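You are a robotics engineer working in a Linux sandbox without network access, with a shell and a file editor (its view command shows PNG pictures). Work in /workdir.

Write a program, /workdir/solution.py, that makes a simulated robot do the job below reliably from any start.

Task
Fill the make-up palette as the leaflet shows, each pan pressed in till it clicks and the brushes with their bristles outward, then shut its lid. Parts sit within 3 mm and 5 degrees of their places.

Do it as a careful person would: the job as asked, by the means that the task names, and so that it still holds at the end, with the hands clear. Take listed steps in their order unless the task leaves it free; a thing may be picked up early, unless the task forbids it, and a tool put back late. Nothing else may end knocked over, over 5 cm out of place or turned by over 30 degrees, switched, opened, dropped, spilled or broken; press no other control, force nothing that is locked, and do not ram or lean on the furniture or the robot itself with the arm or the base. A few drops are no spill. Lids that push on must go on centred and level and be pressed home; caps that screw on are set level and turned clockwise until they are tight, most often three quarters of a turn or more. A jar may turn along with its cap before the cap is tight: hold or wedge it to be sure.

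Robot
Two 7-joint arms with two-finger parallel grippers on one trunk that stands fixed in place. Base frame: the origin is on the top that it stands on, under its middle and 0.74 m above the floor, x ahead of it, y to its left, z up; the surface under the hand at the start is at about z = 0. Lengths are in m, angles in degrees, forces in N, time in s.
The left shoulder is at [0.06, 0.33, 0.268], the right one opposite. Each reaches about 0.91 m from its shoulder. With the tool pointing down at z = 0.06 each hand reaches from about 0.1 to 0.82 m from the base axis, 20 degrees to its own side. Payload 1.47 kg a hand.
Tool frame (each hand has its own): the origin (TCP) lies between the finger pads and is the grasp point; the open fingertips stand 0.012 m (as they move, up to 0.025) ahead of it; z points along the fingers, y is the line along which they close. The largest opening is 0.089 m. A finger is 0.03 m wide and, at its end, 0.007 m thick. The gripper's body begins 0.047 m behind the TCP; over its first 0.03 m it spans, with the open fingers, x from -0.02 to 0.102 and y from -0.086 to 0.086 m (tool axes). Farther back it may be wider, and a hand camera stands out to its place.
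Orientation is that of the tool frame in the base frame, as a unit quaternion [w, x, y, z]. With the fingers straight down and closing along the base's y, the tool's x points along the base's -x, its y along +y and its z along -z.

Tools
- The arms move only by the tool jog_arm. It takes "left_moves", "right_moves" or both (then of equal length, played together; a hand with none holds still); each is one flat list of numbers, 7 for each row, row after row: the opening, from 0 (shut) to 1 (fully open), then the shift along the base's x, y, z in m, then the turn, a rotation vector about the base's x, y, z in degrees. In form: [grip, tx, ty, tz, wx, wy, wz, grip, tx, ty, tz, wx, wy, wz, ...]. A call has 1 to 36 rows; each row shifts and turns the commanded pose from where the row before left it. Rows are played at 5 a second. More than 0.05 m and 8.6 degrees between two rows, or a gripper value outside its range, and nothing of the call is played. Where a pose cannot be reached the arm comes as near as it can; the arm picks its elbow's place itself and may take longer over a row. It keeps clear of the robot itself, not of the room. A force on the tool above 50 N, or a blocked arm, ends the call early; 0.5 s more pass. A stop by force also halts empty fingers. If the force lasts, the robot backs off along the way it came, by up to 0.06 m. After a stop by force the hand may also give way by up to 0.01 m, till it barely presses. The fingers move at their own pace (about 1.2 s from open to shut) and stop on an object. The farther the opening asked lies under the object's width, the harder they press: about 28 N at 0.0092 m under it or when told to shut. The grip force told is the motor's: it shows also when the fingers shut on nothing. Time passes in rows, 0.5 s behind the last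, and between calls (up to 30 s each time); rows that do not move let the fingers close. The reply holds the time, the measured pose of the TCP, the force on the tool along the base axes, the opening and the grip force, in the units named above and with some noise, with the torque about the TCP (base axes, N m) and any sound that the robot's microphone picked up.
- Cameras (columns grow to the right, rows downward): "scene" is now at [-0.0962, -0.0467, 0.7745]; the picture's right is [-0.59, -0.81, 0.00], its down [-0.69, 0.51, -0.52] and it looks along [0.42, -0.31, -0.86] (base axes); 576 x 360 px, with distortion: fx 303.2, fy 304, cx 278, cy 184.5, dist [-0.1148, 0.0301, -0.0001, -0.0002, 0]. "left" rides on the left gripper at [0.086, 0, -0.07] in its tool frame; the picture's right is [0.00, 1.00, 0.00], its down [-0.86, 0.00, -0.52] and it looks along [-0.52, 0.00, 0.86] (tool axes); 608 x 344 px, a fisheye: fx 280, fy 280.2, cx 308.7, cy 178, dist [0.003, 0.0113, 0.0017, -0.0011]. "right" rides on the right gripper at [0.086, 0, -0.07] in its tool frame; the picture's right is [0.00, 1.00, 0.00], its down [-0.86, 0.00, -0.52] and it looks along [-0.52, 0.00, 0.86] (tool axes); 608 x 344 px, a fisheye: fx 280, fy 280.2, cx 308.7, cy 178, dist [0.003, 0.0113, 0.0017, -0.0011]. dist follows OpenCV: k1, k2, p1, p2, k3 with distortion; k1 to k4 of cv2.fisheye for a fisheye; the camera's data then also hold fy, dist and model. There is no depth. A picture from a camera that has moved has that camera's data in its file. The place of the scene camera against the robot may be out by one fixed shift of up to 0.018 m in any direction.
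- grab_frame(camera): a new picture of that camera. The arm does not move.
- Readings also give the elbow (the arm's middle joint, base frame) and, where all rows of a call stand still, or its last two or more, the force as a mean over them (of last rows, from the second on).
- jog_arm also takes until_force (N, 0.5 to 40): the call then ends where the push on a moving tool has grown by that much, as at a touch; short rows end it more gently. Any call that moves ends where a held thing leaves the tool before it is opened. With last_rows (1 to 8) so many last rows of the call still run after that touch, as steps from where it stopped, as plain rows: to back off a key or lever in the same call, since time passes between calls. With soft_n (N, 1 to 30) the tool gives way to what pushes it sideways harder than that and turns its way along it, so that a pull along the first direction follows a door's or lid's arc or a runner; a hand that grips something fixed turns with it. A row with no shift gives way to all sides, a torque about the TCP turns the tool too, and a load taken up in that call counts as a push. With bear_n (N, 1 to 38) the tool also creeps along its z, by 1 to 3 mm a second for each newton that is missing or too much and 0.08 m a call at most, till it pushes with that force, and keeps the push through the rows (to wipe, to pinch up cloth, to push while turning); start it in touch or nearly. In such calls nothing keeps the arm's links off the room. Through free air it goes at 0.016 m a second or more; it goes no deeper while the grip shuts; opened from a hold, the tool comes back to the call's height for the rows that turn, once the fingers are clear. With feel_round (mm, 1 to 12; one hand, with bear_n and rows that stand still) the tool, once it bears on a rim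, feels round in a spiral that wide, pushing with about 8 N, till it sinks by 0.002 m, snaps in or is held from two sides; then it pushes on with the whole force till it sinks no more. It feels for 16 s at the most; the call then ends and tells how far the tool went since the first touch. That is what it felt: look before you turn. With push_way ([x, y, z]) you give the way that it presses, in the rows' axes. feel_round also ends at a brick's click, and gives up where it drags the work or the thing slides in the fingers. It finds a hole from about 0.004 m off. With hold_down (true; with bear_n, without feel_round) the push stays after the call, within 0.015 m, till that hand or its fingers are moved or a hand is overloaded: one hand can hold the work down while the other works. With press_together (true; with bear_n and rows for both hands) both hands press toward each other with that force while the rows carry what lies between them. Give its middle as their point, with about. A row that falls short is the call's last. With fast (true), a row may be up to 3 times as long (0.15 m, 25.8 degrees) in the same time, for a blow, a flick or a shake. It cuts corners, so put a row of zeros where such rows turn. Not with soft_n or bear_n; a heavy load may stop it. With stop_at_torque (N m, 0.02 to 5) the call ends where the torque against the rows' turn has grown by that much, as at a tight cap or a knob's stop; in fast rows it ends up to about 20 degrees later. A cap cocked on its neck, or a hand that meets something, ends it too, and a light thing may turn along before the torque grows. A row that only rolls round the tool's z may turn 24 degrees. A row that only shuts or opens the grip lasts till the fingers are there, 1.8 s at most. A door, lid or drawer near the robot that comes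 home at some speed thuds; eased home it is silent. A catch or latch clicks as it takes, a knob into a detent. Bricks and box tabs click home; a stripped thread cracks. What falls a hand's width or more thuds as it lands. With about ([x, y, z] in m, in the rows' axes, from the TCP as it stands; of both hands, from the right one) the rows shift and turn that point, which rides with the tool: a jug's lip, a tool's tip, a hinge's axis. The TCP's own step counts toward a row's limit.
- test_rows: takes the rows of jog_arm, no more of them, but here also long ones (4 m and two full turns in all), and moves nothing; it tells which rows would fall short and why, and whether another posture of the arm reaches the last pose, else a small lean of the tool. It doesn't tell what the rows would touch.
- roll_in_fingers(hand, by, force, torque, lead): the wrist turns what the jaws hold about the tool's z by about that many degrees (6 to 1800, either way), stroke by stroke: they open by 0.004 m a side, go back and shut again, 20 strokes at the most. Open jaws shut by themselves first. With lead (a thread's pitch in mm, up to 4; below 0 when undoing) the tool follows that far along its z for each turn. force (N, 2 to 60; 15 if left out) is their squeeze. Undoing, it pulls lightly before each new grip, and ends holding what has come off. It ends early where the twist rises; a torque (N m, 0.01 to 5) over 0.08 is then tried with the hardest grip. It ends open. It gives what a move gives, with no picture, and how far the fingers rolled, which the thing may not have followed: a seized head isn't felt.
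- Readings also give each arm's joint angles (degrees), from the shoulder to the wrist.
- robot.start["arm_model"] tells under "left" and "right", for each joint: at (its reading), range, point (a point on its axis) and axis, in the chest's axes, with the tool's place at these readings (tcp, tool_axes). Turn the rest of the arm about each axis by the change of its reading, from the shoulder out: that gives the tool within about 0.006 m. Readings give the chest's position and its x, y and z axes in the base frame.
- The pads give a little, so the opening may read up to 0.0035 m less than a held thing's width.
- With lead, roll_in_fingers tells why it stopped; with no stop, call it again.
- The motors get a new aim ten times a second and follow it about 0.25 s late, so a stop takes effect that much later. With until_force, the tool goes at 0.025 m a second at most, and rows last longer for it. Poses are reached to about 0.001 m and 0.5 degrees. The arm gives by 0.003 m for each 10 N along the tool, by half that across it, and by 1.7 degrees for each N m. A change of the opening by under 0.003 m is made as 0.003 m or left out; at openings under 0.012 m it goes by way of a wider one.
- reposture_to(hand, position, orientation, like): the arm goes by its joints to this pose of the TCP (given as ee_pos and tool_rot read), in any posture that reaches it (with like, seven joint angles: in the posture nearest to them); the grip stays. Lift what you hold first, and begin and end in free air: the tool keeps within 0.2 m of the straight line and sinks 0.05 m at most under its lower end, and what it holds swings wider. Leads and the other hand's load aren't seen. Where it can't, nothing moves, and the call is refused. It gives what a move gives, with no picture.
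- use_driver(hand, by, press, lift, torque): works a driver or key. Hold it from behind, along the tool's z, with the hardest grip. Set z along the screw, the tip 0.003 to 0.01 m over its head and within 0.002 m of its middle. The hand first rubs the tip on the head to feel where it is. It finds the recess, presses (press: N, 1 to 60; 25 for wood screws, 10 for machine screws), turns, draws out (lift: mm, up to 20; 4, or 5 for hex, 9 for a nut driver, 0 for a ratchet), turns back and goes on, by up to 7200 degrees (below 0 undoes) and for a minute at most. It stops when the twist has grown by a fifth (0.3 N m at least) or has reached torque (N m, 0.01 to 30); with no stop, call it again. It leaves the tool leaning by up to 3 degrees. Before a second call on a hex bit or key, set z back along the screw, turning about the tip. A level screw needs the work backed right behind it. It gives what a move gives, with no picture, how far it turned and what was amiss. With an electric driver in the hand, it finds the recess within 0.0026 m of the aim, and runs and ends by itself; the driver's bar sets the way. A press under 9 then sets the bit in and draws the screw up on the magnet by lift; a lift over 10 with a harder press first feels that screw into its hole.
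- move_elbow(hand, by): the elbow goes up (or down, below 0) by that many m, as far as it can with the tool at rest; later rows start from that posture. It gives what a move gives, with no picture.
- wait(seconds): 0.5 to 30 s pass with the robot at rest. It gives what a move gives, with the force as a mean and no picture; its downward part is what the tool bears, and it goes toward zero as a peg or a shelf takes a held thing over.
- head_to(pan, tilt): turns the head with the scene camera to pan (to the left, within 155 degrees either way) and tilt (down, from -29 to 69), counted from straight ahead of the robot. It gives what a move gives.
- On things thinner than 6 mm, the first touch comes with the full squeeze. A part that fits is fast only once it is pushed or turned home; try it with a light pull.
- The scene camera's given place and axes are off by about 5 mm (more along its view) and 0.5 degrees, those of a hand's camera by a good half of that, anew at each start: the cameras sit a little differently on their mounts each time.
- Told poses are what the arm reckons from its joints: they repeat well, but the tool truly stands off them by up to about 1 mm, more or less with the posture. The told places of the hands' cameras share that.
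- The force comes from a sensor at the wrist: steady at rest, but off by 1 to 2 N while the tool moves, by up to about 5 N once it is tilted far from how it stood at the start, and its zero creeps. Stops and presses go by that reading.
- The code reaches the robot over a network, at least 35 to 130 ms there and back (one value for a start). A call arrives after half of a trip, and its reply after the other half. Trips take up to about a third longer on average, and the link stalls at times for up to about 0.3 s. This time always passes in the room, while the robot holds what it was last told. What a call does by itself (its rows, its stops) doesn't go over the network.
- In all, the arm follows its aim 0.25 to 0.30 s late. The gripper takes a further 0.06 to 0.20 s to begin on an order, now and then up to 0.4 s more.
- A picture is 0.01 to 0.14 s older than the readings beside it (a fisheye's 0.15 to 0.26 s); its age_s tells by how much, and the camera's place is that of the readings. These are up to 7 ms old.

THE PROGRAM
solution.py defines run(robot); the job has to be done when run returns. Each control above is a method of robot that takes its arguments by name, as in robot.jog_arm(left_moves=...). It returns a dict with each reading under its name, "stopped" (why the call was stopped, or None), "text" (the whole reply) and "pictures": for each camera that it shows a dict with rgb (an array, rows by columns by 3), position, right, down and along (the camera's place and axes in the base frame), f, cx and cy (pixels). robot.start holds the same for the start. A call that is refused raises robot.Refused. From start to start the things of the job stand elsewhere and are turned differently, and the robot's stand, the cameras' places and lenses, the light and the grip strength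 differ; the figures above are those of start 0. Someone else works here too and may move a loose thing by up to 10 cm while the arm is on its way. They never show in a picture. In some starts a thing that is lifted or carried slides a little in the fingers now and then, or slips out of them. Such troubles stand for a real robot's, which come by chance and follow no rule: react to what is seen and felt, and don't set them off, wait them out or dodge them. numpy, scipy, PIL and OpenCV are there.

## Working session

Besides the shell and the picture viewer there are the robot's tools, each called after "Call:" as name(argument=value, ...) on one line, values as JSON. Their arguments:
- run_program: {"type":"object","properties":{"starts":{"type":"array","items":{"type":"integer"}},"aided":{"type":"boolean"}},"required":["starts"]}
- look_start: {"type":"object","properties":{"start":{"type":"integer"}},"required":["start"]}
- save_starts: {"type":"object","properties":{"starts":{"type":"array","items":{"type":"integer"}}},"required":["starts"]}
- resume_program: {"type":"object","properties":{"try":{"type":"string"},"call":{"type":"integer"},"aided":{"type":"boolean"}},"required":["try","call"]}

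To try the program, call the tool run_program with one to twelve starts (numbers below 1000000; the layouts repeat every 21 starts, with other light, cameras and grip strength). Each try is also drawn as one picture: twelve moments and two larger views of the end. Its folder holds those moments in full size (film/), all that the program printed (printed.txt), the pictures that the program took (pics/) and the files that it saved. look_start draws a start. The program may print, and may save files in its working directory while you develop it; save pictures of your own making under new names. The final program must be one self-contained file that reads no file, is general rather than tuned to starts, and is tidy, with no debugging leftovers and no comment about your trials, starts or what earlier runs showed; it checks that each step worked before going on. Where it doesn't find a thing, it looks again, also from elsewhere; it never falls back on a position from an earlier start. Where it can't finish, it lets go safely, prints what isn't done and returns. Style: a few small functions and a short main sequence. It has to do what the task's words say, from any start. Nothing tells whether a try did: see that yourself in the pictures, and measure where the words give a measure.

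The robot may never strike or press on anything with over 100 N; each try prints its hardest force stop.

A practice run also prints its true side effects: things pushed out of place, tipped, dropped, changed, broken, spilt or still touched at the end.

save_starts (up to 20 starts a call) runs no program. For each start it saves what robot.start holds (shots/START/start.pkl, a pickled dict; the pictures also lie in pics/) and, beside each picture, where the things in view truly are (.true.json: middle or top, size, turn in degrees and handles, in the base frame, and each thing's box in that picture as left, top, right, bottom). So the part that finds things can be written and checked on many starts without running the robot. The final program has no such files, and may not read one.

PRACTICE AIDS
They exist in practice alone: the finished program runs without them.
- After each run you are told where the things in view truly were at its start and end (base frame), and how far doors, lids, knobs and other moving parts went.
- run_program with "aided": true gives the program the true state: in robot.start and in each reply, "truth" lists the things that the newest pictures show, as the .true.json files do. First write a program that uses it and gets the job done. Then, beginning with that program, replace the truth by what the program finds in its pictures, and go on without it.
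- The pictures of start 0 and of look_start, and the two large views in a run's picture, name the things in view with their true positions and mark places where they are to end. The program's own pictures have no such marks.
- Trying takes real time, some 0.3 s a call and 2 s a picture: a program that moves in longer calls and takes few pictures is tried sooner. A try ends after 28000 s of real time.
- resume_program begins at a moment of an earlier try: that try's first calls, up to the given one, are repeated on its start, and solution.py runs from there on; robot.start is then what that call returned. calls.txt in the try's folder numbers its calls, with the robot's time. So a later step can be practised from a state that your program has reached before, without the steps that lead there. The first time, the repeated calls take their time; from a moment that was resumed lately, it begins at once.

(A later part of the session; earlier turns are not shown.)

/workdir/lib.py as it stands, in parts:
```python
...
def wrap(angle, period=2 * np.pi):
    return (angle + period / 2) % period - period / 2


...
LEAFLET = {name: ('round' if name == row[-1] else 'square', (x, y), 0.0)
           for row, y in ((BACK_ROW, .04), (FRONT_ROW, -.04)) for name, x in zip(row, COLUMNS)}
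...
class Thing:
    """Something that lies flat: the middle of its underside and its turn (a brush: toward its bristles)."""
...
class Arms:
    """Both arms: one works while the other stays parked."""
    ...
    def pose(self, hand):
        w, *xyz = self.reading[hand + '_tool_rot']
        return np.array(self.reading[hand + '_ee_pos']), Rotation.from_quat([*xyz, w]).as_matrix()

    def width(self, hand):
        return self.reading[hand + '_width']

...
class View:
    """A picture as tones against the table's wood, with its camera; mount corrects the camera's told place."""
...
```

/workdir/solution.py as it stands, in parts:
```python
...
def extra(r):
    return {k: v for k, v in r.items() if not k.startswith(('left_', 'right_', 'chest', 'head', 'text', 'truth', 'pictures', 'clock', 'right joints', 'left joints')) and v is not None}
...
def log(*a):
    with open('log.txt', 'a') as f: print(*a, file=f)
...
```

```bash
cd /workdir && cat src/g_plan.py src/h_job.py
```

```text
# ---------------------------------------------------------------- choosing how to take hold

PLACING_LEANS = np.radians([0, 15, -15, 30, 45])
FETCHING_LEANS = np.radians([0, 15, -15, 30, -30, 45, 55, 65])
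GRIP_HEIGHT = .0055
PLAY = .008
HALF_TURNS, QUARTER_TURNS, ANY_TURNS = (np.radians(np.arange(0, 360, step)) for step in (180, 90, 15))
SQUARE_TURNS = {'square': QUARTER_TURNS, 'round': ANY_TURNS[::2], 'brush': HALF_TURNS}


@dataclass
class Grip:
    """How a hand gets at a part: the tool's turn against it, its lean, and the posture that it starts from."""
    hand: str
    turn: float
    lean: float
    cost: float
    posture: np.ndarray


def span(part, turn):
    """The part's width between fingers that are turned so against it."""
    return part.size[1] if part.shape == 'round' else abs(part.size[:2] * (np.sin(turn), np.cos(turn))).sum()


def grip_pose(part, turn, lean):
    """The TCP's pose where the pads hold the top of the part, their patch of contact over its middle."""
    R, side, slope = tool_axes(part.yaw + turn, lean), -1 if lean < 0 else 1, np.tan(abs(lean)) + 1e-6
    offset = min((part.size[2] - GRIP_HEIGHT) * (1 / slope - slope) / 3, PAD_HALF)
    corner = part.foot + GRIP_HEIGHT * Z + side * offset * rot_z(part.yaw + turn) @ X
    return corner - R @ (-side * PAD_HALF, 0, fingertip(span(part, turn))), R


def approach(pose):
    """From where the camera has a look, along the fingers and then straight down to the pose."""
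    p, R = pose
    return [(p + .015 * Z - back * R[:, 2], R) for back in (.06, .04, .02, 0)] + [pose]


def touched(part):
    """What the fingers may come close to when they hold a part."""
    return (part.name, 'palette') if part.foot[2] > .004 else (part.name,)


def grips(world, part, hand, lean, turns):
    """The ways in which a hand gets at a part, the best first."""
    found = []
    for turn in turns:
        gripper = hand_spheres(span(part, turn) + PLAY)
        way = world.reach(hand, approach(grip_pose(part, turn, lean)), gripper, touched(part))
        if way:
            found.append(Grip(hand, turn, lean, way[0] + 1.5 * abs(lean), way[1]))
    return sorted(found, key=lambda grip: grip.cost)


def plan_fitting(world, part):
    """The best pair of grips that takes a part straight to its place, or None."""
    place, pairs = place_of(part.name, world.palette), []
    for lean in PLACING_LEANS:
        for hand in HANDS:
            takes = grips(world, part, hand, lean, SQUARE_TURNS[part.shape])
            puts = takes and grips(world, place, hand, lean, HALF_TURNS)
            pairs += [(take, put) for take in takes for put in puts if part.shape != 'brush' or take.turn == put.turn]
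        pairs.sort(key=lambda pair: pair[0].cost + pair[1].cost)
        if pairs and pairs[0][0].cost + pairs[0][1].cost < 2.5 + 3 * abs(lean):
            break
    return pairs[0] if pairs else None


def plan_fetching(world, part):
    """Grips of any kind that get a part off the table, the best first."""
    found = []
    for turns in (SQUARE_TURNS[part.shape], ANY_TURNS)[:1 + (part.shape != 'brush')]:
        for lean in FETCHING_LEANS:
            found += [grip for hand in HANDS for grip in grips(world, part, hand, lean, turns)[:1]]
            if any(grip.cost < 2.5 for grip in found):
                return sorted(found, key=lambda grip: grip.cost)
    return sorted(found, key=lambda grip: grip.cost)


def free_spots(world, name):
    """Places on the table with room round them, the roomiest near the palette first."""
    spots = grid(np.array([.14, world.wall + .12, 0]), .02, (20, 45, 1)).reshape(-1, 3)
    hinge, axes = lid_frame(world.palette, LID_OPEN)
    under_lid = world.palette.at((0, .13, 0)), rot_z(world.palette.yaw), np.array([.13, .07, .1])
    room = [box_distance(spots, box) for box in (*world.boxes([name, 'lid']), under_lid)]
    room += [np.linalg.norm(spots - foot, axis=1) - .14 for foot in (*BASE.values(), np.zeros(3))]
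    room = np.minimum(np.min(room, 0), world.around(spots + .005 * Z) - .015)
    worth = np.where(room > .045, np.minimum(room, .08) - .1 * np.linalg.norm(spots - world.palette.foot, axis=1), -1)
    while worth.max() > -1:
        best = spots[worth.argmax()]
        yield best, room[worth.argmax()]
        worth[np.linalg.norm(spots - best, axis=1) < .07] = -1


def plan_setting_down(world, part, take):
    """Where the part in the hand can be set down so that it goes to its place from there, and the grip; or None."""
    lid_open = copy.copy(world)
    lid_open.lid = LID_OPEN
    options = []
    for spot, room in itertools.islice(free_spots(world, part.name), 12):
        if room < part.size[0] / 2 + .015:
            continue
        turned = (replace(part, foot=spot, yaw=yaw - take.turn) for yaw in ANY_TURNS[::2])
        puts = [(put, there) for there in turned for put in grips(world, there, take.hand, take.lean, [take.turn])]
        for put, there in sorted(puts, key=lambda pair: pair[0].cost)[:2]:
            onward = plan_fitting(lid_open, there)
            if onward:
                options.append((put.cost - take.cost + onward[0].cost + onward[1].cost, there, put))
                break
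        if options and (len(options) > 3 or options[-1][0] < 2.5):
            break
    return min(options, key=lambda option: option[0])[1:] if options else None


def pinch_pose(palette, angle, side, slant, flip):
    """The TCP's pose where a corner of the pads holds a side wall of the lid, coming from its inside."""
    hinge, axes = lid_frame(palette, angle)
    R = axes @ np.array([[0, -1, 0], [np.sin(slant), 0, np.cos(slant)], [-np.cos(slant), 0, np.sin(slant)]])
    corner = hinge + axes @ (side * .121, .025 - LID_LENGTH, .007)
    return corner - R @ (-PAD_HALF, 0, fingertip(.003)), R @ rot_z(flip)


def pinch_poses(palette, start, end, *how):
    """Up to the lid's side wall, along with it from one angle to the other, and off it."""
    arc = [pinch_pose(palette, angle, *how) for angle in np.linspace(start, end, int(abs(end - start) / .1) + 2)]
    before, after = ((p - .035 * R[:, 2], R) for p, R in (arc[0], arc[-1]))
    return [before, *arc, after]


def push_poses(palette, start, along, yaw, lean):
    """The shut fingertips from behind the raised lid along its arc until it nearly lies on the palette."""
    R, tips = tool_axes(palette.yaw + yaw, lean), []
    for angle in np.linspace(start + .3, .15, 16):
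        hinge, axes = lid_frame(palette, angle)
        tips.append(hinge + axes @ (along, .025 - LID_LENGTH, LID_DEPTH))
    return [(tip - fingertip(0) * R[:, 2], R) for tip in (tips[0] + .04 * Z, *tips)]


def best_way(world, options, opening, skip):
    """The cheapest of (extra cost, poses, key) for either hand: hand, first posture and key; or None."""
    ways = [(extra + way[0], hand, way[1], key) for extra, poses, key in options for hand in HANDS
            if (way := world.reach(hand, poses, hand_spheres(opening), skip))]
    return min(ways, key=lambda way: way[0])[1:] if ways else None


# ---------------------------------------------------------------- looking about

def aim(arms, hands, target, distance, yaws, leans):
    """A view of a point from that far, by whichever hand gets there best; None where none does."""
    for lean in np.radians(leans):
        ways = []
        for hand, yaw in itertools.product(hands, yaws):
            R = tool_axes(yaw, lean)
            p = target - R @ (CAMERA_AT + distance * np.array([-.35, 0, .94]))
            way = arms.world.reach(hand, [(p, R)], hand_spheres(arms.width(hand)))
            ways += [(*way, hand)] if way else []
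        if ways:
            _, posture, hand = min(ways, key=lambda way: way[0])
            try:
                arms.go(hand, posture)
                return hand, arms.look(hand)
            except Failed as problem:
                print(problem)
    return None


def lookouts(world):
    """Points of the table to look down on, from the wall leftward."""
    return [np.array([x, world.wall + y, 0]) for x, y in
            ((.1, .17), (.42, .17), (.27, .42), (.08, .52), (.44, .6), (.1, .8), (.3, .95))]


def look_from_head(arms, directions):
    views = []
    for pan, tilt in directions:
        arms.note(arms.robot.head_to(pan=pan, tilt=tilt))
        views.append(arms.look('scene'))
    arms.world.wall = find_wall(views) + .025
    return views


def clear_the_view(arms):
    """Raise and park both arms, and learn from the head camera where they must not go."""
    world = arms.world
    look_from_head(arms, ((0, 69), (-50, 62)))
    world.set_heights(np.where(np.indices(GRID_SHAPE[:2])[0] * GRID_STEP + GRID_CORNER[0] < .32, .12, .27))
    for hand in HANDS:
        arms.travel(hand, world.posture[hand] + np.radians([0, 0, 0, 18, 0, 18, 0]))
        arms.park(hand)
    views = look_from_head(arms, ((35, 62), (-45, 62), (0, 69)))
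    world.set_heights(np.maximum(find_heights(views), .12))
    return views


def survey(arms):
    """Find the wall, the surroundings, the palette and the parts, and calibrate the hands' cameras on the palette."""
    world, overall = arms.world, clear_the_view(arms)
    seen = [aim(arms, [HANDS[index < 3]], point, .42, ANY_TURNS[::3], (15, 0, 30))
            or aim(arms, HANDS, point, .45, ANY_TURNS[::3], (30, 45)) for index, point in enumerate(lookouts(world))]
    views = [view for _, view in filter(None, seen)]
    world.wall = find_wall(views)
    world.palette = spot_palette(views, world.wall)
    world.set_heights(np.maximum(find_heights(overall + views), .1))
    fits = []
    for hand in HANDS:
        for yaw, distance in zip(world.palette.yaw + QUARTER_TURNS, (.24, .28, .24, .28)):
            seen.append(aim(arms, [hand], world.palette.foot, distance, yaw + np.radians([0, 25, -25]), (0, 15, 30)))
        own = [view for camera, view in filter(None, seen) if camera == hand]
        if own:
            fits.append(fit_palette(own, world.palette, (14, 10, 6, 3, 2), calibrate=True))
            arms.mount[hand] = own[0].mount
    views = [view for _, view in filter(None, seen)]
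    palette = max(fits, key=lambda fit: fit[1])[0]
    world.palette = max(palette, replace(palette, yaw=palette.yaw + np.pi), key=lambda p: hinge_signs(views, p))
    world.wall = find_wall(views)
    world.parts = name_parts([spot for view in views for spot in loose_spots(world, view)], LEAFLET)
    world.set_heights(find_heights(overall + views))


def loose_spots(world, view):
    return [(worth, part) for worth, part in spot_parts(view, world.wall)
            if box_distance(part.foot, world.palette.box()) > 0]


def search(arms, name, near):
    """Look for a part from ever farther off its last place, and note all loose parts that show."""
    world, spots = arms.world, []
    loose = [other for other in LEAFLET if other not in world.parts or world.parts[other].foot[2] < .004]
    points = sorted(lookouts(world), key=lambda point: np.linalg.norm(point - near))
    for index, point in enumerate([near * (1, 1, 0), *points, *points]):
        seen = aim(arms, HANDS, point, .36, ANY_TURNS[index % 2 * 3::6], ((15, 0, 30), (40, 30, 0))[index > len(points)])
        spots += loose_spots(world, seen[1]) if seen else []
        found = name_parts(spots, loose)
        world.parts.update({other: part for other, part in found.items() if other not in world.parts
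                            or np.linalg.norm(part.foot - world.parts[other].foot) > .015})
        if name in found:
            return
    raise Failed(f'{name} is nowhere to be seen')


def check_palette(arms, view):
    """The palette as a close view shows it; where it is not at its place, it is looked for."""
    world = arms.world
    palette, outline = fit_palette([view], world.palette, (14, 7, 3, 2))
    if outline < .03 or abs(palette.foot[2]) > .006:
        refind_palette(arms)
        raise Failed('the palette was not where it had been')
    move_palette(world, palette)
    return palette


def move_palette(world, palette):
    world.palette = replace(palette, foot=palette.foot * (1, 1, 0))
    world.parts.update({name: place_of(name, world.palette) for name in world.fitted})


def refind_palette(arms):
    world = arms.world
    hands = [hand for hand in HANDS if arms.load[hand]] or HANDS
    seen = [aim(arms, hands, world.palette.foot, .4, world.palette.yaw + turn + HALF_TURNS, (15, 0, 30, 45))
            for turn in (np.pi / 2, 0)]
    views = [view for _, view in filter(None, seen)]
    palette = fit_palette(views, spot_palette(views, world.wall), (10, 6, 3, 2))[0]
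    move_palette(world, replace(palette, yaw=world.palette.yaw + wrap(palette.yaw - world.palette.yaw, np.pi)))


# ---------------------------------------------------------------- handling the parts

def sight(arms, hand, name):
    """Note where the hand's camera sees a part that should lie before it."""
    world, expected = arms.world, arms.world.parts[name]
    near = [(worth, part) for worth, part in spot_parts(arms.look(hand), world.wall)
            if part.name == name and worth > .2 and np.linalg.norm((part.foot - expected.foot)[:2]) < .025]
    if not near:
        world.lose(name)
        raise Failed(f'{name} is not where it was')
    part = max(near, key=lambda spot: spot[0])[1]
    turned = {'square': wrap(part.yaw - expected.yaw, np.pi / 2), 'round': 0, 'brush': wrap(part.yaw - expected.yaw)}
    world.parts[name] = replace(part, yaw=expected.yaw + turned[part.shape])
    return world.parts[name]


def holds(arms, hand):
    return arms.opening[hand] == 0 and arms.width(hand) > .005


def pick(arms, name, take):
    """Take a part and lift it."""
    world, hand, planned = arms.world, take.hand, arms.world.parts[name]
    arms.go(hand, take.posture, span(planned, take.turn) + PLAY)
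    part = sight(arms, hand, name)
    if np.linalg.norm(part.foot - planned.foot) > .008 or abs(part.yaw - planned.yaw) > .15:
        raise Failed(f'{name} lies otherwise than was planned for')
    poses = approach(grip_pose(part, take.turn, take.lean))
    arms.retreat[hand] = poses[-2::-1]
    if arms.glide(hand, poses, touched(part), until_force=6)['stopped']:
        world.lose(name)
        raise Failed(f'the fingers met something on their way to {name}')
    arms.jog(hand, opening=0)
    world.lose(name)
    if not part.size[1] - .004 < arms.width(hand) < span(part, take.turn) + .003:
        arms.jog(hand, opening=span(part, take.turn) + PLAY)
        raise Failed(f'the fingers did not get hold of {name}')
    p, R = arms.pose(hand)
    arms.load[hand] = [(*(part.at((x, 0, part.size[2] / 2)) - p) @ R, part.size[1] / 2)
                       for x in np.linspace(-1, 1, 5) * (part.size[0] - part.size[1]) / 2]
    arms.held = part, take
    arms.back_off(hand)
    if not holds(arms, hand):
        raise Failed(f'{name} slipped out')


def let_go(arms, hand):
    arms.jog(hand, opening=arms.width(hand) + PLAY)
    arms.load[hand], arms.held = (), None
    arms.back_off(hand)


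def set_down(arms, there, put):
    """Set the held part down on the table."""
    arms.go(put.hand, put.posture)
    p, R = grip_pose(there, put.turn, put.lean)
    poses = approach((p, R))
    arms.retreat[put.hand] = poses[-2::-1]
    arms.glide(put.hand, poses[:-1], touched(there))
    arms.jog(put.hand, [(p - .003 * Z, R)], step=.003, until_force=4)
    arms.world.parts[there.name] = there
    let_go(arms, put.hand)
    sight(arms, put.hand, there.name)


def in_hand(view, part, put, pose):
    """The held part as the view shows it, or None where it does not sit squarely in the fingers."""
    p, R = pose
    yaw = np.arctan2(R[1, 1], R[0, 1]) - np.pi / 2 - put.turn
    foot = p - grip_pose(replace(part, foot=np.zeros(3), yaw=yaw), put.turn, put.lean)[0]
    fits = [fit_face(view, replace(part, foot=foot + shift * rot_z(yaw) @ X, yaw=yaw), .002)
            for shift in (0, -.004, .004)]
    held, share = max(fits, key=lambda fit: round(fit[1], 1))
    DEBUG('held', part.name, np.round((held.foot - foot) @ rot_z(yaw + put.turn) * 1e3, 1), [round(f[1], 2) for f in fits], round(np.degrees(held.yaw - yaw), 1))
    return replace(held, yaw=held.yaw if part.shape == 'brush' else yaw) if share > .55 else None


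def insert(arms, part, put):
    """Set the held part into its well and press it home."""
    world, hand = arms.world, put.hand
    arms.go(hand, put.posture)
    for _ in range(3):
        view = arms.look(hand)
        if not holds(arms, hand):
            raise Failed(f'{part.name} slipped out')
        place, (p, R) = place_of(part.name, check_palette(arms, view)), arms.pose(hand)
        held = in_hand(view, part, put, (p, R))
        if held is None:
            raise Failed(f'{part.name} has shifted in the fingers')
        turn = rot_z(wrap(place.yaw - held.yaw))
        p, R = np.r_[place.foot[:2], SEAT] + turn @ (p - held.foot), turn @ R
        p[2] = grip_pose(place_of(part.name, world.palette), put.turn, put.lean)[0][2]
        poses = approach((p, R))
        arms.retreat[hand] = poses[-2::-1]
        arms.glide(hand, poses[:-1], touched(place))
        reply = arms.jog(hand, [(p + .009 * Z, R), (p - .002 * Z, R)], step=.002, until_force=5)
        DEBUG('touch', np.round((arms.pose(hand)[0] - p) * 1e3, 1), reply[hand + '_force'], reply.get('heard'), reply['stopped'])
        heard = reply.get('heard')
        reply = arms.jog(hand, [(arms.pose(hand)[0] - .014 * Z, R)], step=.002, until_force=22)
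        DEBUG('press', np.round((arms.pose(hand)[0] - p) * 1e3, 1), reply[hand + '_force'], reply.get('heard'), reply['stopped'])
        if heard or reply.get('heard') or arms.pose(hand)[0][2] < p[2] + .001:
            world.fitted.append(part.name)
            move_palette(world, world.palette)
            let_go(arms, hand)
            return
        arms.back_off(hand)
    raise Failed(f'{part.name} does not go into its well')


def move_aside(arms, name):
    """Take a part in whatever way there is and set it down where it is easy to take."""
    part = arms.world.parts[name]
    for take in plan_fetching(arms.world, part)[:4]:
        if plan := plan_setting_down(arms.world, part, take):
            pick(arms, name, take)
            set_down(arms, *plan)
            return
    raise Failed(f'there is no way to take {name}')


def recover(arms):
    """After a mishap: come clear, and set down what is still held."""
    for hand in HANDS:
        arms.back_off(hand)
        if arms.held and arms.held[1].hand == hand:
            part, take = arms.held
            plan = holds(arms, hand) and plan_setting_down(arms.world, part, take)
            if plan:
                set_down(arms, *plan)
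            elif not holds(arms, hand):
                arms.world.last_seen = arms.pose(hand)[0]
                arms.load[hand], arms.held = (), None


# ---------------------------------------------------------------- the lid

def turn_lid(arms, end):
    """Pinch a side wall of the lid and turn it to an angle, in two goes if need be."""
    world, start = arms.world, arms.world.lid
    hows = itertools.product((-1, 1), np.radians([40, 28, 55]), HALF_TURNS)
    way = best_way(world, [(0, pinch_poses(world.palette, start, end, *how), how) for how in hows], .02, ['lid'])
    if way is None:
        if abs(end - start) < .6:
            raise Failed('no hand gets at the lid')
        turn_lid(arms, (start + end) / 2)
        return turn_lid(arms, end)
    hand, posture, how = way
    arms.go(hand, posture, .02)
    DEBUG('lid', hand, how, start, end, fit_palette([arms.look(hand)], world.palette, (14, 7, 3, 2)))
    before, *arc, after = pinch_poses(world.palette, start, end, *how)
    arms.retreat[hand] = [before]
    if arms.glide(hand, [before, arc[0]], ['lid'], until_force=4)['stopped']:
        raise Failed('the fingers met the lid too early')
    arms.jog(hand, opening=0)
    held = arms.width(hand) > .001
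    if held:
        reply = arms.jog(hand, arc[1:])
        held = not reply['stopped'] and arms.width(hand) > .001
        world.lid, arms.retreat[hand] = end, [after]
    DEBUG('lid held', held, arms.width(hand), arms.reading['stopped'], arms.reading[hand + '_force'])
    arms.jog(hand, opening=.02)
    arms.back_off(hand)
    if not held:
        raise Failed('the fingers lost the lid')
    return None


def shut_lid(arms):
    """Raise the lid upright, push it over and press it till it clicks."""
    world = arms.world
    if world.lid > 1.7:
        turn_lid(arms, np.pi / 2)
    hows = itertools.product((0, -.07, .07), QUARTER_TURNS, np.radians([0, 20, 40]))
    options = [(5 * abs(how[0]) + 1.5 * how[2], push_poses(world.palette, world.lid, *how), how) for how in hows]
    way = best_way(world, options, 0, ['lid', *world.fitted])
    if way is None:
        raise Failed('no hand gets behind the lid')
    hand, posture, how = way
    arms.go(hand, posture, 0)
    poses = push_poses(world.palette, world.lid, *how)
    reply = arms.glide(hand, poses, ['lid', *world.fitted])
    p, R = poses[-1]
    arms.retreat[hand], world.lid = [(p + .06 * Z, R)], 0
    DEBUG('push', hand, how, reply.get('heard'), reply['stopped'], reply[hand + '_force'])
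    heard = reply.get('heard')
    reply = arms.jog(hand, [(p - .03 * Z, R)], step=.003, until_force=15)
    DEBUG('shut', reply.get('heard'), reply['stopped'], reply[hand + '_force'], arms.pose(hand)[0] + fingertip(0) * R[:, 2])
    arms.back_off(hand)
    if not (heard or reply.get('heard')):
        raise Failed('the lid did not click')


def free_from_lid(arms):
    """Raise the lid, fetch out the parts that it keeps the hands from, and open it again."""
    world, needs = arms.world, {}
    for name in world.parts.keys() - set(world.fitted):
        for angle in np.radians([140, 88, 70]):
            raised = copy.copy(world)
            raised.lid = angle
            if plan_fetching(raised, world.parts[name]):
                needs[name] = angle
                break
    needs = {name: angle for name, angle in needs.items() if angle < LID_OPEN}
    DEBUG('needs', needs)
    if needs:
        turn_lid(arms, min(needs.values()))
        refind_palette(arms)
        for name in sorted(needs, key=needs.get, reverse=True):
            move_aside(arms, name)


# ---------------------------------------------------------------- the job

def fit_step(arms, name):
    """Do the next thing that brings a part nearer to its place."""
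    world = arms.world
    if name not in world.parts:
        return search(arms, name, world.last_seen)
    part = world.parts[name]
    raised, world.lid = world.lid, LID_OPEN
    plan = plan_fitting(world, part)
    within_reach = plan or plan_fetching(world, part)
    world.lid = raised
    DEBUG('plan', name, plan and [(g.hand, round(np.degrees(g.turn)), round(np.degrees(g.lean)), round(g.cost, 1)) for g in plan], bool(within_reach))
    if not within_reach:
        return free_from_lid(arms) if raised == LID_OPEN else move_aside(arms, name)
    if raised != LID_OPEN:
        turn_lid(arms, LID_OPEN)
        return refind_palette(arms)
    if not plan:
        return move_aside(arms, name)
    pick(arms, name, plan[0])
    return insert(arms, part, plan[1])


def persist(arms, step, done, tries):
    """Repeat a step until something is done, and recover from each mishap; tells whether it is done."""
    for _ in range(tries):
        try:
            recover(arms)
            step()
        except Failed as problem:
            print(problem)
        if done():
            return True
    return False


def run(robot):
    world = World()
    arms = Arms(robot, world)
    survey(arms)
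    for name in LEAFLET:
        persist(arms, lambda: fit_step(arms, name), lambda: name in world.fitted, 10)
    if len(world.fitted) == len(LEAFLET):
        persist(arms, lambda: shut_lid(arms), lambda: world.lid == 0, 3)
    for hand in HANDS:
        arms.park(hand)
    print('Not done:', [name for name in LEAFLET if name not in world.fitted], world.lid)
```

```bash
cd /workdir && cat dev_util.py; echo -------; cat dev_run.py | head -80; echo ------; cat vis0.py; echo -----; cat dump.py; cat build.sh; ls runs; ls runs/019*
```

```text
import pickle, time
def save(name, arms, camera):
    r = arms.robot.grab_frame(camera=camera); p = r['pictures'][camera]
    pickle.dump((p, {k: v for k, v in arms.reading.items() if k not in ('pictures', 'truth', 'arm_model')}, r.get('truth')), open(name + '.pkl', 'wb'))
    for t in r.get('truth') or []: TRUTH[t['name']] = t
    return p
TRUTH = {}
def extra(r):
    return {k: v for k, v in r.items() if not k.startswith(('left_', 'right_', 'chest', 'head', 'text', 'truth', 'pictures', 'clock', 'right joints', 'left joints')) and v is not None}
def brief(r, h):
    return f"t={r['clock']} p={r[h+'_ee_pos']} F={r[h+'_force']} w={r[h+'_width']} {extra(r)}"
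CAM = np.array([.086, 0, -.07])
def view(arms, hand, target, dist, yaws, leans=(15, 0, 30)):
    w = arms.world; best = None
    for lean in leans:
        for yaw in yaws:
            R = tool_axes(np.radians(yaw), np.radians(lean))
            p = np.array(target) - dist * (R @ np.array([-np.sin(.36), 0, np.cos(.36)])) - R @ CAM
            r = w.reach(hand, [(p, R)], hand_spheres(arms.width(hand)))
            if r and (best is None or r[0] < best[0]): best = r
        if best: break
    if best is None: print('no view', hand, target, yaws); return False
    arms.travel(hand, best[1]); return True
def begin(robot, pre=False):
    w = World(); a = Arms(robot, w)
    H = np.full(GRID_SHAPE[:2], .12); H[52:] = .27; w.set_heights(H)
    for t in robot.start.get('truth') or []: TRUTH[t['name']] = t
    for k, (pan, tilt) in enumerate(((0, 69), (-50, 62), (45, 55))):
        if pre or 'header card' not in TRUTH:
            a.note(robot.head_to(pan=pan, tilt=tilt)); save('pre%d' % k, a, 'scene')
    w.wall = TRUTH['header card']['centre'][1] - .86 if 'header card' in TRUTH else -.485
    for h in HANDS:
        a.travel(h, w.posture[h] + np.radians([0, 0, 0, 18, 0, 18, 0])); a.park(h)
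    return w, a
LOG = []
def log(*a):
    with open('log.txt', 'a') as f: print(*a, file=f)
def deg(q): return np.round(np.degrees(q)).astype(int).tolist()
_hop = Arms.hop
def hop(self, hand, q, pose):
    q0 = self.world.posture[hand].copy(); t0 = self.reading['clock']; res = 'exc'
    try:
        res = _hop(self, hand, q, pose); return res
    except Failed as e:
        res = str(e); raise
    finally:
        q1 = self.world.posture[hand]; LOG.append((hand, q0, q, q1.copy(), res, dict(self.world.posture), self.width(hand)))
        log('hop', hand, deg(q), np.round(pose[0], 3), 'dev', deg(q1 - q), 'T %.1f' % (self.reading['clock'] - t0), res, {k: v for k, v in extra(self.reading).items() if 'so far' not in k})
Arms.hop = hop
def truth_world(w):
    H = np.zeros(GRID_SHAPE[:2]); gx, gy = np.meshgrid(*[GRID_CORNER[k] + np.arange(GRID_SHAPE[k]) * GRID_STEP for k in (0, 1)], indexing='ij')
    for n, t in TRUTH.items():
        if 'size' not in t: continue
        yaw = np.radians(t.get('yaw', 0)); foot = np.array([*t['centre'][:2], t['foot_top_z'][0]]); k = n.split()[0]
        if n == 'make-up palette': w.palette = Thing('palette', 'palette', foot, yaw)
        elif n.endswith('eye brush'): w.parts[k + ' brush'] = Thing(k + ' brush', 'brush', foot, yaw)
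        elif k in LEAFLET and n.endswith(' pan'): w.parts[k] = Thing(k, LEAFLET[k][0], foot, yaw)
        else:
            u = (gx - foot[0]) * np.cos(yaw) + (gy - foot[1]) * np.sin(yaw); v = -(gx - foot[0]) * np.sin(yaw) + (gy - foot[1]) * np.cos(yaw)
            top = t['foot_top_z'][1]
            if 'leaflet' in n and WEDGE: top = np.minimum(top, .02 + (t['size'][1] / 2 - abs(v)) * 2.75)
            H = np.maximum(H, top * ((abs(u) < t['size'][0] / 2 + .005) & (abs(v) < t['size'][1] / 2 + .005)))
    hy = w.wall + .86
    H = np.maximum(H, .04 * ((abs(gx - .31) < .105) & (abs(gy - hy) < .1)))
    H[gx > .83] = .4
    w.set_heights(H); return H
WEDGE = True
-------

def run(robot):
    t0 = time.time()
    w, a = begin(robot, True)
    for k, (pan, tilt) in enumerate(((35, 62), (0, 69), (-45, 62))):
        a.note(robot.head_to(pan=pan, tilt=tilt)); save('scene%d' % k, a, 'scene')
    c = TRUTH['make-up palette']['centre']; first = dict(TRUTH); high = w.field; rng = np.random.default_rng(int(abs(c[0] * 1e3)))
    def tryview(name, *args, **kw):
        try:
            if view(a, h, *args, **kw): save(name, a, h)
        except Failed as e: print(name, e)
    for h, s in (('right', -1), ('left', 1)):
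        w.field = high
        for k, (x, y, yaws) in enumerate(((.12, .22, (180, 150, 210, 90, -90)), (.42, .22, (0, 30, -30)), (.27, 0, (90, -90, 120, -120)))):
            tryview('%s%d' % (h, k), (x, max(c[1] + s * y, w.wall + .12), 0), .42, yaws)
        truth_world(w); y0 = np.degrees(w.palette.yaw)
        for k, yaw in enumerate((90, 180, 270, 0)):
            tryview('cal_%s%d' % (h, k), w.palette.foot, .25, (y0 + yaw, y0 + yaw + 25, y0 + yaw - 25), leans=(0, 15, 30))
        a.jog(h, opening=.045); n = 0
        for name in rng.permutation(sorted(w.parts)):
            part = w.parts[name]
            if (part.foot[1] - c[1]) * s < 0 or n >= 3: continue
            lean = np.radians(rng.choice([0, 0, 0, 30, 45])); R = tool_axes(part.yaw + rng.integers(2) * np.pi, lean)
            r = w.reach(h, [(part.foot + .021 * Z - .085 * R[:, 2], R)], hand_spheres(.045))
            if r and r[0] < 2:
                try: a.travel(h, r[1]); save('part_%s_%s' % (h, name.split()[0]), a, h); n += 1
                except Failed as e: print(name, e)
        a.park(h)
    print('real', round(time.time() - t0), extra(a.reading))
    pickle.dump({**TRUTH, **first}, open('truth.pkl', 'wb'))
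------
from lib import *
import pickle, glob, os
def load(i, n):
    return pickle.load(open(f'data/{i}/{n}.pkl', 'rb'))
def things(T):
    out = {}
    for t in (T.values() if isinstance(T, dict) else T):
        n = t['name']
        if 'size' not in t: continue
        yaw = np.radians(t.get('yaw', 0)); foot = np.array([*t['centre'][:2], t['foot_top_z'][0]]); k = n.split()[0]
        if n == 'make-up palette': out['palette'] = Thing('palette', 'palette', foot, yaw)
        elif n.endswith('eye brush'): out[k + ' brush'] = Thing(k + ' brush', 'brush', foot, yaw)
        elif k in LEAFLET and n.endswith(' pan'): out[k] = Thing(k, LEAFLET[k][0], foot, yaw)
    return out
def raw(i): return pickle.load(open(f'data/{i}/truth.pkl', 'rb'))
def truth(i): return things(raw(i))
def views(i, *pats):
    return [View(pickle.load(open(f, 'rb'))[0]) for p in pats for f in sorted(glob.glob(f'data/{i}/{p}.pkl'))]
def mont(ims, cols, out='pics/m.png'):
    ims = list(ims)
    while len(ims) % cols: ims.append(np.zeros_like(ims[0]))
    cv2.imwrite(out, np.vstack([np.hstack(ims[k:k + cols]) for k in range(0, len(ims), cols)]))
def calibrated(i):
    """All views of a layout with mounts: name -> (view, truth of that picture)."""
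    f = f'data/{i}/mounts.pkl'
    if not os.path.exists(f):
        M = {}
        for h in HANDS:
            V = views(i, f'cal_{h}?', f'{h}?'); fit_palette(V, truth(i)['palette'], (12, 8, 4, 2), True); M[h] = V[0].mount
        pickle.dump(M, open(f, 'wb'))
    M = pickle.load(open(f, 'rb')); out = {}
    for f in sorted(glob.glob(f'data/{i}/*.pkl')):
        n = os.path.basename(f)[:-4]
        if n in ('truth', 'H', 'mounts'): continue
        p, r, t = pickle.load(open(f, 'rb'))
        out[n] = View(p, M['left'] if 'left' in n else M['right'] if 'right' in n else np.zeros(6)), things(t)
    return out
-----
import sys,pickle,cv2,numpy as np
# dump.py out cols scale pkl...
out,cols,sc=sys.argv[1],int(sys.argv[2]),float(sys.argv[3]); ims=[]
for f in sys.argv[4:]:
    im=np.ascontiguousarray(pickle.load(open(f,'rb'))[0]['rgb'][...,::-1]); im=cv2.copyMakeBorder(im,0,360-im.shape[0],0,608-im.shape[1],0)
    im=cv2.resize(im,None,fx=sc,fy=sc,interpolation=cv2.INTER_CUBIC if sc>1 else cv2.INTER_AREA)
    cv2.putText(im,f[5:-4],(4,14),0,.5,(0,255,255),1); ims.append(im)
while len(ims)%cols: ims.append(np.zeros_like(ims[0]))
cv2.imwrite(out,np.vstack([np.hstack(ims[k:k+cols]) for k in range(0,len(ims),cols)]))
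#!/bin/sh
# build.sh out files...  : concatenate src parts
out=$1; shift; cat "$@" > $out
002_start1
003_start1
004_start1
005_start17
006_start17
007_start17
008_start17
009_start1
010_start1
011_start0
011_start1
011_start5
012_start17
012_start7
013_start13
014_start13
015_start13
016_start13
017_start13
018_start1
018_start10
018_start11
018_start12
018_start14
018_start16
018_start2
018_start3
018_start4
018_start6
018_start8
018_start9
019_start0
019_start13
019_start15
019_start17
019_start18
019_start19
019_start5
019_start7
runs/019_start0:
H.pkl
cal_left0.pkl
cal_left1.pkl
cal_left2.pkl
cal_left3.pkl
cal_right0.pkl
cal_right1.pkl
cal_right2.pkl
cal_right3.pkl
calls.txt
film
film.png
left0.pkl
left1.pkl
left2.pkl
log.txt
mounts.pkl
part_left_gilt.pkl
part_left_plum.pkl
part_left_slate.pkl
part_right_champagne.pkl
part_right_copper.pkl
part_right_lagoon.pkl
pics
pre0.pkl
pre1.pkl
pre2.pkl
printed.txt
right0.pkl
right1.pkl
right2.pkl
scene0.pkl
scene1.pkl
scene2.pkl
solution.py
truth.pkl

runs/019_start13:
H.pkl
cal_left0.pkl
cal_left1.pkl
cal_left2.pkl
cal_left3.pkl
cal_right0.pkl
cal_right1.pkl
cal_right2.pkl
cal_right3.pkl
calls.txt
film
film.png
left0.pkl
left1.pkl
left2.pkl
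log.txt
mounts.pkl
part_left_navy.pkl
part_left_plum.pkl
part_left_poppy.pkl
part_right_lagoon.pkl
pics
pre0.pkl
pre1.pkl
pre2.pkl
printed.txt
right0.pkl
right1.pkl
right2.pkl
scene0.pkl
scene1.pkl
scene2.pkl
solution.py
truth.pkl

runs/019_start15:
H.pkl
cal_left0.pkl
cal_left1.pkl
cal_left2.pkl
cal_left3.pkl
cal_right0.pkl
cal_right1.pkl
cal_right2.pkl
cal_right3.pkl
calls.txt
film
film.png
left0.pkl
left1.pkl
left2.pkl
log.txt
mounts.pkl
part_left_cocoa.pkl
part_left_navy.pkl
part_left_slate.pkl
part_right_copper.pkl
part_right_lagoon.pkl
part_right_white.pkl
pics
pre0.pkl
pre1.pkl
pre2.pkl
printed.txt
right0.pkl
right2.pkl
scene0.pkl
scene1.pkl
scene2.pkl
solution.py
truth.pkl

runs/019_start17:
H.pkl
cal_left1.pkl
cal_right0.pkl
cal_right1.pkl
cal_right2.pkl
cal_right3.pkl
calls.txt
film
film.png
left0.pkl
left1.pkl
left2.pkl
log.txt
mounts.pkl
part_left_gilt.pkl
part_left_navy.pkl
part_left_pink.pkl
part_right_champagne.pkl
part_right_copper.pkl
part_right_white.pkl
pics
pre0.pkl
pre1.pkl
pre2.pkl
printed.txt
right0.pkl
right1.pkl
right2.pkl
scene0.pkl
scene1.pkl
scene2.pkl
solution.py
truth.pkl

runs/019_start18:
H.pkl
cal_left0.pkl
cal_left1.pkl
cal_left2.pkl
cal_left3.pkl
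cal_right0.pkl
cal_right1.pkl
cal_right2.pkl
cal_right3.pkl
calls.txt
film
film.png
left0.pkl
left1.pkl
left2.pkl
log.txt
mounts.pkl
part_left_cocoa.pkl
part_left_pink.pkl
part_left_slate.pkl
part_right_plum.pkl
pics
pre0.pkl
pre1.pkl
pre2.pkl
printed.txt
right0.pkl
right1.pkl
right2.pkl
scene0.pkl
scene1.pkl
scene2.pkl
solution.py
truth.pkl

runs/019_start19:
H.pkl
cal_left0.pkl
cal_left1.pkl
cal_left2.pkl
cal_left3.pkl
cal_right0.pkl
cal_right1.pkl
cal_right2.pkl
cal_right3.pkl
calls.txt
film
film.png
left0.pkl
left1.pkl
left2.pkl
log.txt
mounts.pkl
part_left_gilt.pkl
part_left_navy.pkl
part_left_poppy.pkl
part_right_frost.pkl
part_right_moss.pkl
pics
pre0.pkl
pre1.pkl
pre2.pkl
printed.txt
right0.pkl
right1.pkl
right2.pkl
scene0.pkl
scene1.pkl
scene2.pkl
solution.py
truth.pkl

runs/019_start5:
H.pkl
cal_left1.pkl
cal_right0.pkl
cal_right1.pkl
cal_right2.pkl
cal_right3.pkl
calls.txt
film
film.png
left1.pkl
left2.pkl
log.txt
mounts.pkl
part_left_pink.pkl
part_left_poppy.pkl
part_left_slate.pkl
part_right_copper.pkl
part_right_frost.pkl
part_right_lagoon.pkl
pics
pre0.pkl
pre1.pkl
pre2.pkl
printed.txt
right0.pkl
right1.pkl
right2.pkl
scene0.pkl
scene1.pkl
scene2.pkl
solution.py
truth.pkl

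runs/019_start7:
H.pkl
cal_left0.pkl
cal_left1.pkl
cal_left2.pkl
cal_left3.pkl
cal_right0.pkl
cal_right1.pkl
cal_right2.pkl
cal_right3.pkl
calls.txt
film
film.png
left0.pkl
left1.pkl
left2.pkl
log.txt
mounts.pkl
part_left_gilt.pkl
part_left_pink.pkl
part_left_slate.pkl
part_right_copper.pkl
part_right_frost.pkl
part_right_lagoon.pkl
pics
pre0.pkl
pre1.pkl
pre2.pkl
printed.txt
right1.pkl
right2.pkl
scene0.pkl
scene1.pkl
scene2.pkl
solution.py
truth.pkl
```

View /workdir/start0/pics/000_scene.png

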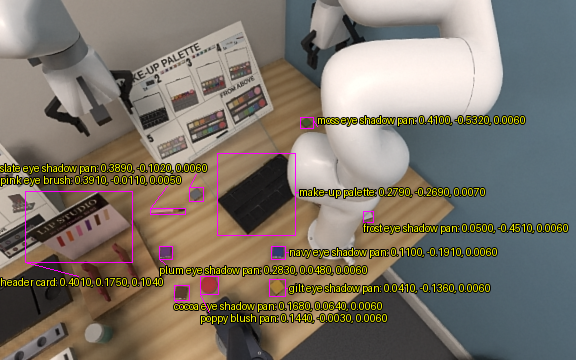

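```bash
cd /workdir && cat > dev.py <<'EOF'


# ---- development wrapper: logs only
import pickle, time, traceback, builtins
STATE = {'arms': None, 'n': 0, 'truth': {}}
def DEBUG(*a):
    arms = STATE['arms']
    with open('log.txt', 'a') as f: builtins.print('%6.1f' % (arms.reading['clock'] if arms else 0), *a, file=f)
def print(*a):
    DEBUG('PRINT', *a); builtins.print(*a)
def _extra(r):
    return {k: v for k, v in r.items() if not k.startswith(('left_', 'right_', 'chest', 'head', 'text', 'truth', 'pictures', 'clock', 'right joints', 'left joints', 'arm_model')) and v is not None and 'so far' not in k}
def _deg(q): return np.round(np.degrees(q)).astype(int).tolist()
def _things(T):
    out = {}
    for t in T or []:
        n = t['name']
        if 'size' not in t: continue
        yaw = np.radians(t.get('yaw', 0)); foot = np.array([*t['centre'][:2], t['foot_top_z'][0]]); k = n.split()[0]
        if n == 'make-up palette': out['palette'] = Thing('palette', 'palette', foot, yaw)
        elif n.endswith('eye brush'): out[k + ' brush'] = Thing(k + ' brush', 'brush', foot, yaw)
        elif k in LEAFLET and n.endswith(' pan'): out[k] = Thing(k, LEAFLET[k][0], foot, yaw)
    return out
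def ERR(thing):
    t = STATE['truth'].get(thing.name)
    if t is None: return 'no truth'
    period = {'square': np.pi / 2, 'round': 1e-6}.get(thing.shape, 2 * np.pi)
    return 'err %s %.1f' % (np.round((thing.foot - t.foot) * 1e3, 1), np.degrees(wrap(thing.yaw - t.yaw, period)))
_init = Arms.__init__
def _new_init(self, robot, world):
    _init(self, robot, world); STATE['arms'] = self
Arms.__init__ = _new_init
def _look(self, camera):
    r = self.robot.grab_frame(camera=camera); p = r['pictures'][camera]; STATE['n'] += 1
    STATE['truth'] = _things(r.get('truth')); STATE.setdefault('all', {}).update(STATE['truth'])
    who = traceback.extract_stack(limit=2)[0].name
    w = self.world
    pickle.dump((p, {k: v for k, v in self.reading.items() if k not in ('pictures', 'truth', 'arm_model')}, r.get('truth'),
                 dict(mount=self.mount[camera], wall=w.wall, lid=w.lid, fitted=list(w.fitted), palette=w.palette and (w.palette.foot, w.palette.yaw),
                      parts={n: (t.foot, t.yaw) for n, t in w.parts.items()})), open('p%03d_%s_%s.pkl' % (STATE['n'], who, camera), 'wb'))
    DEBUG('look', STATE['n'], who, camera)
    return View(p, self.mount[camera])
Arms.look = _look
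_hop = Arms.hop
def _new_hop(self, hand, q, pose):
    t0 = self.reading['clock']; res = 'exc'
    try:
        res = _hop(self, hand, q, pose); return res
    except Failed as e:
        res = str(e); raise
    finally:
        q1 = self.world.posture[hand]
        DEBUG('  hop', hand, _deg(q), np.round(pose[0], 3), 'dev', int(abs(np.degrees(q1 - q)).max()), 'T %.1f' % (self.reading['clock'] - t0), res, 'w', self.width(hand), _extra(self.reading) or '')
Arms.hop = _new_hop
_jog = Arms.jog
def _new_jog(self, hand, poses=(), opening=None, *a, **k):
    r = _jog(self, hand, poses, opening, *a, **k)
    DEBUG('  jog', hand, len(poses), opening and round(opening, 4), k, 'p', r[hand + '_ee_pos'], 'off', np.round((self.pose(hand)[0] - poses[-1][0]) * 1e3, 1) if len(poses) else '', 'F', r[hand + '_force'], 'w', r[hand + '_width'], _extra(r) or '')
    return r
Arms.jog = _new_jog
def _traced(name, after=None):
    f = globals().get(name)
    if f is None: return
    def g(*a, **k):
        r = f(*a, **k)
        if after: after(r, *a, **k)
        return r
    globals()[name] = g
def _after_survey(r, arms):
    w = arms.world; STATE['truth'] = STATE.get('all', {})
    DEBUG('survey wall', round(w.wall, 3), 'palette', ERR(w.palette), 'parts', len(w.parts), {n: ERR(p) for n, p in w.parts.items()}, 'mount', {h: np.round(m, 4).tolist() for h, m in arms.mount.items()})
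    pickle.dump((w.heights, w.wall), open('heights.pkl', 'wb'))
_traced('survey', _after_survey)
_traced('sight', lambda r, *a, **k: DEBUG('sight', r.name, np.round(r.foot, 4), ERR(r)))
_traced('check_palette', lambda r, *a, **k: DEBUG('palette', np.round(r.foot, 4), round(np.degrees(r.yaw), 2), ERR(r)))
_traced('in_hand', lambda r, *a, **k: r and DEBUG('in_hand', ERR(r)))
_run = run
def run(robot):
    t0 = time.time()
    try:
        _run(robot)
    except Exception:
        DEBUG(traceback.format_exc()); builtins.print(traceback.format_exc()[-700:])
    builtins.print('real', round(time.time() - t0), 'clock', STATE['arms'].reading['clock'], 'pics', STATE['n'])
EOF
cat > build.sh <<'EOF'
#!/bin/sh
cd /workdir; cat src/[a-z]_*.py > lib.py; cat lib.py dev.py "$@" > solution.py; python3 -c "import ast;ast.parse(open('solution.py').read())"
EOF
chmod +x build.sh; ./build.sh; wc -l solution.py
```

```text
1392 solution.py
```

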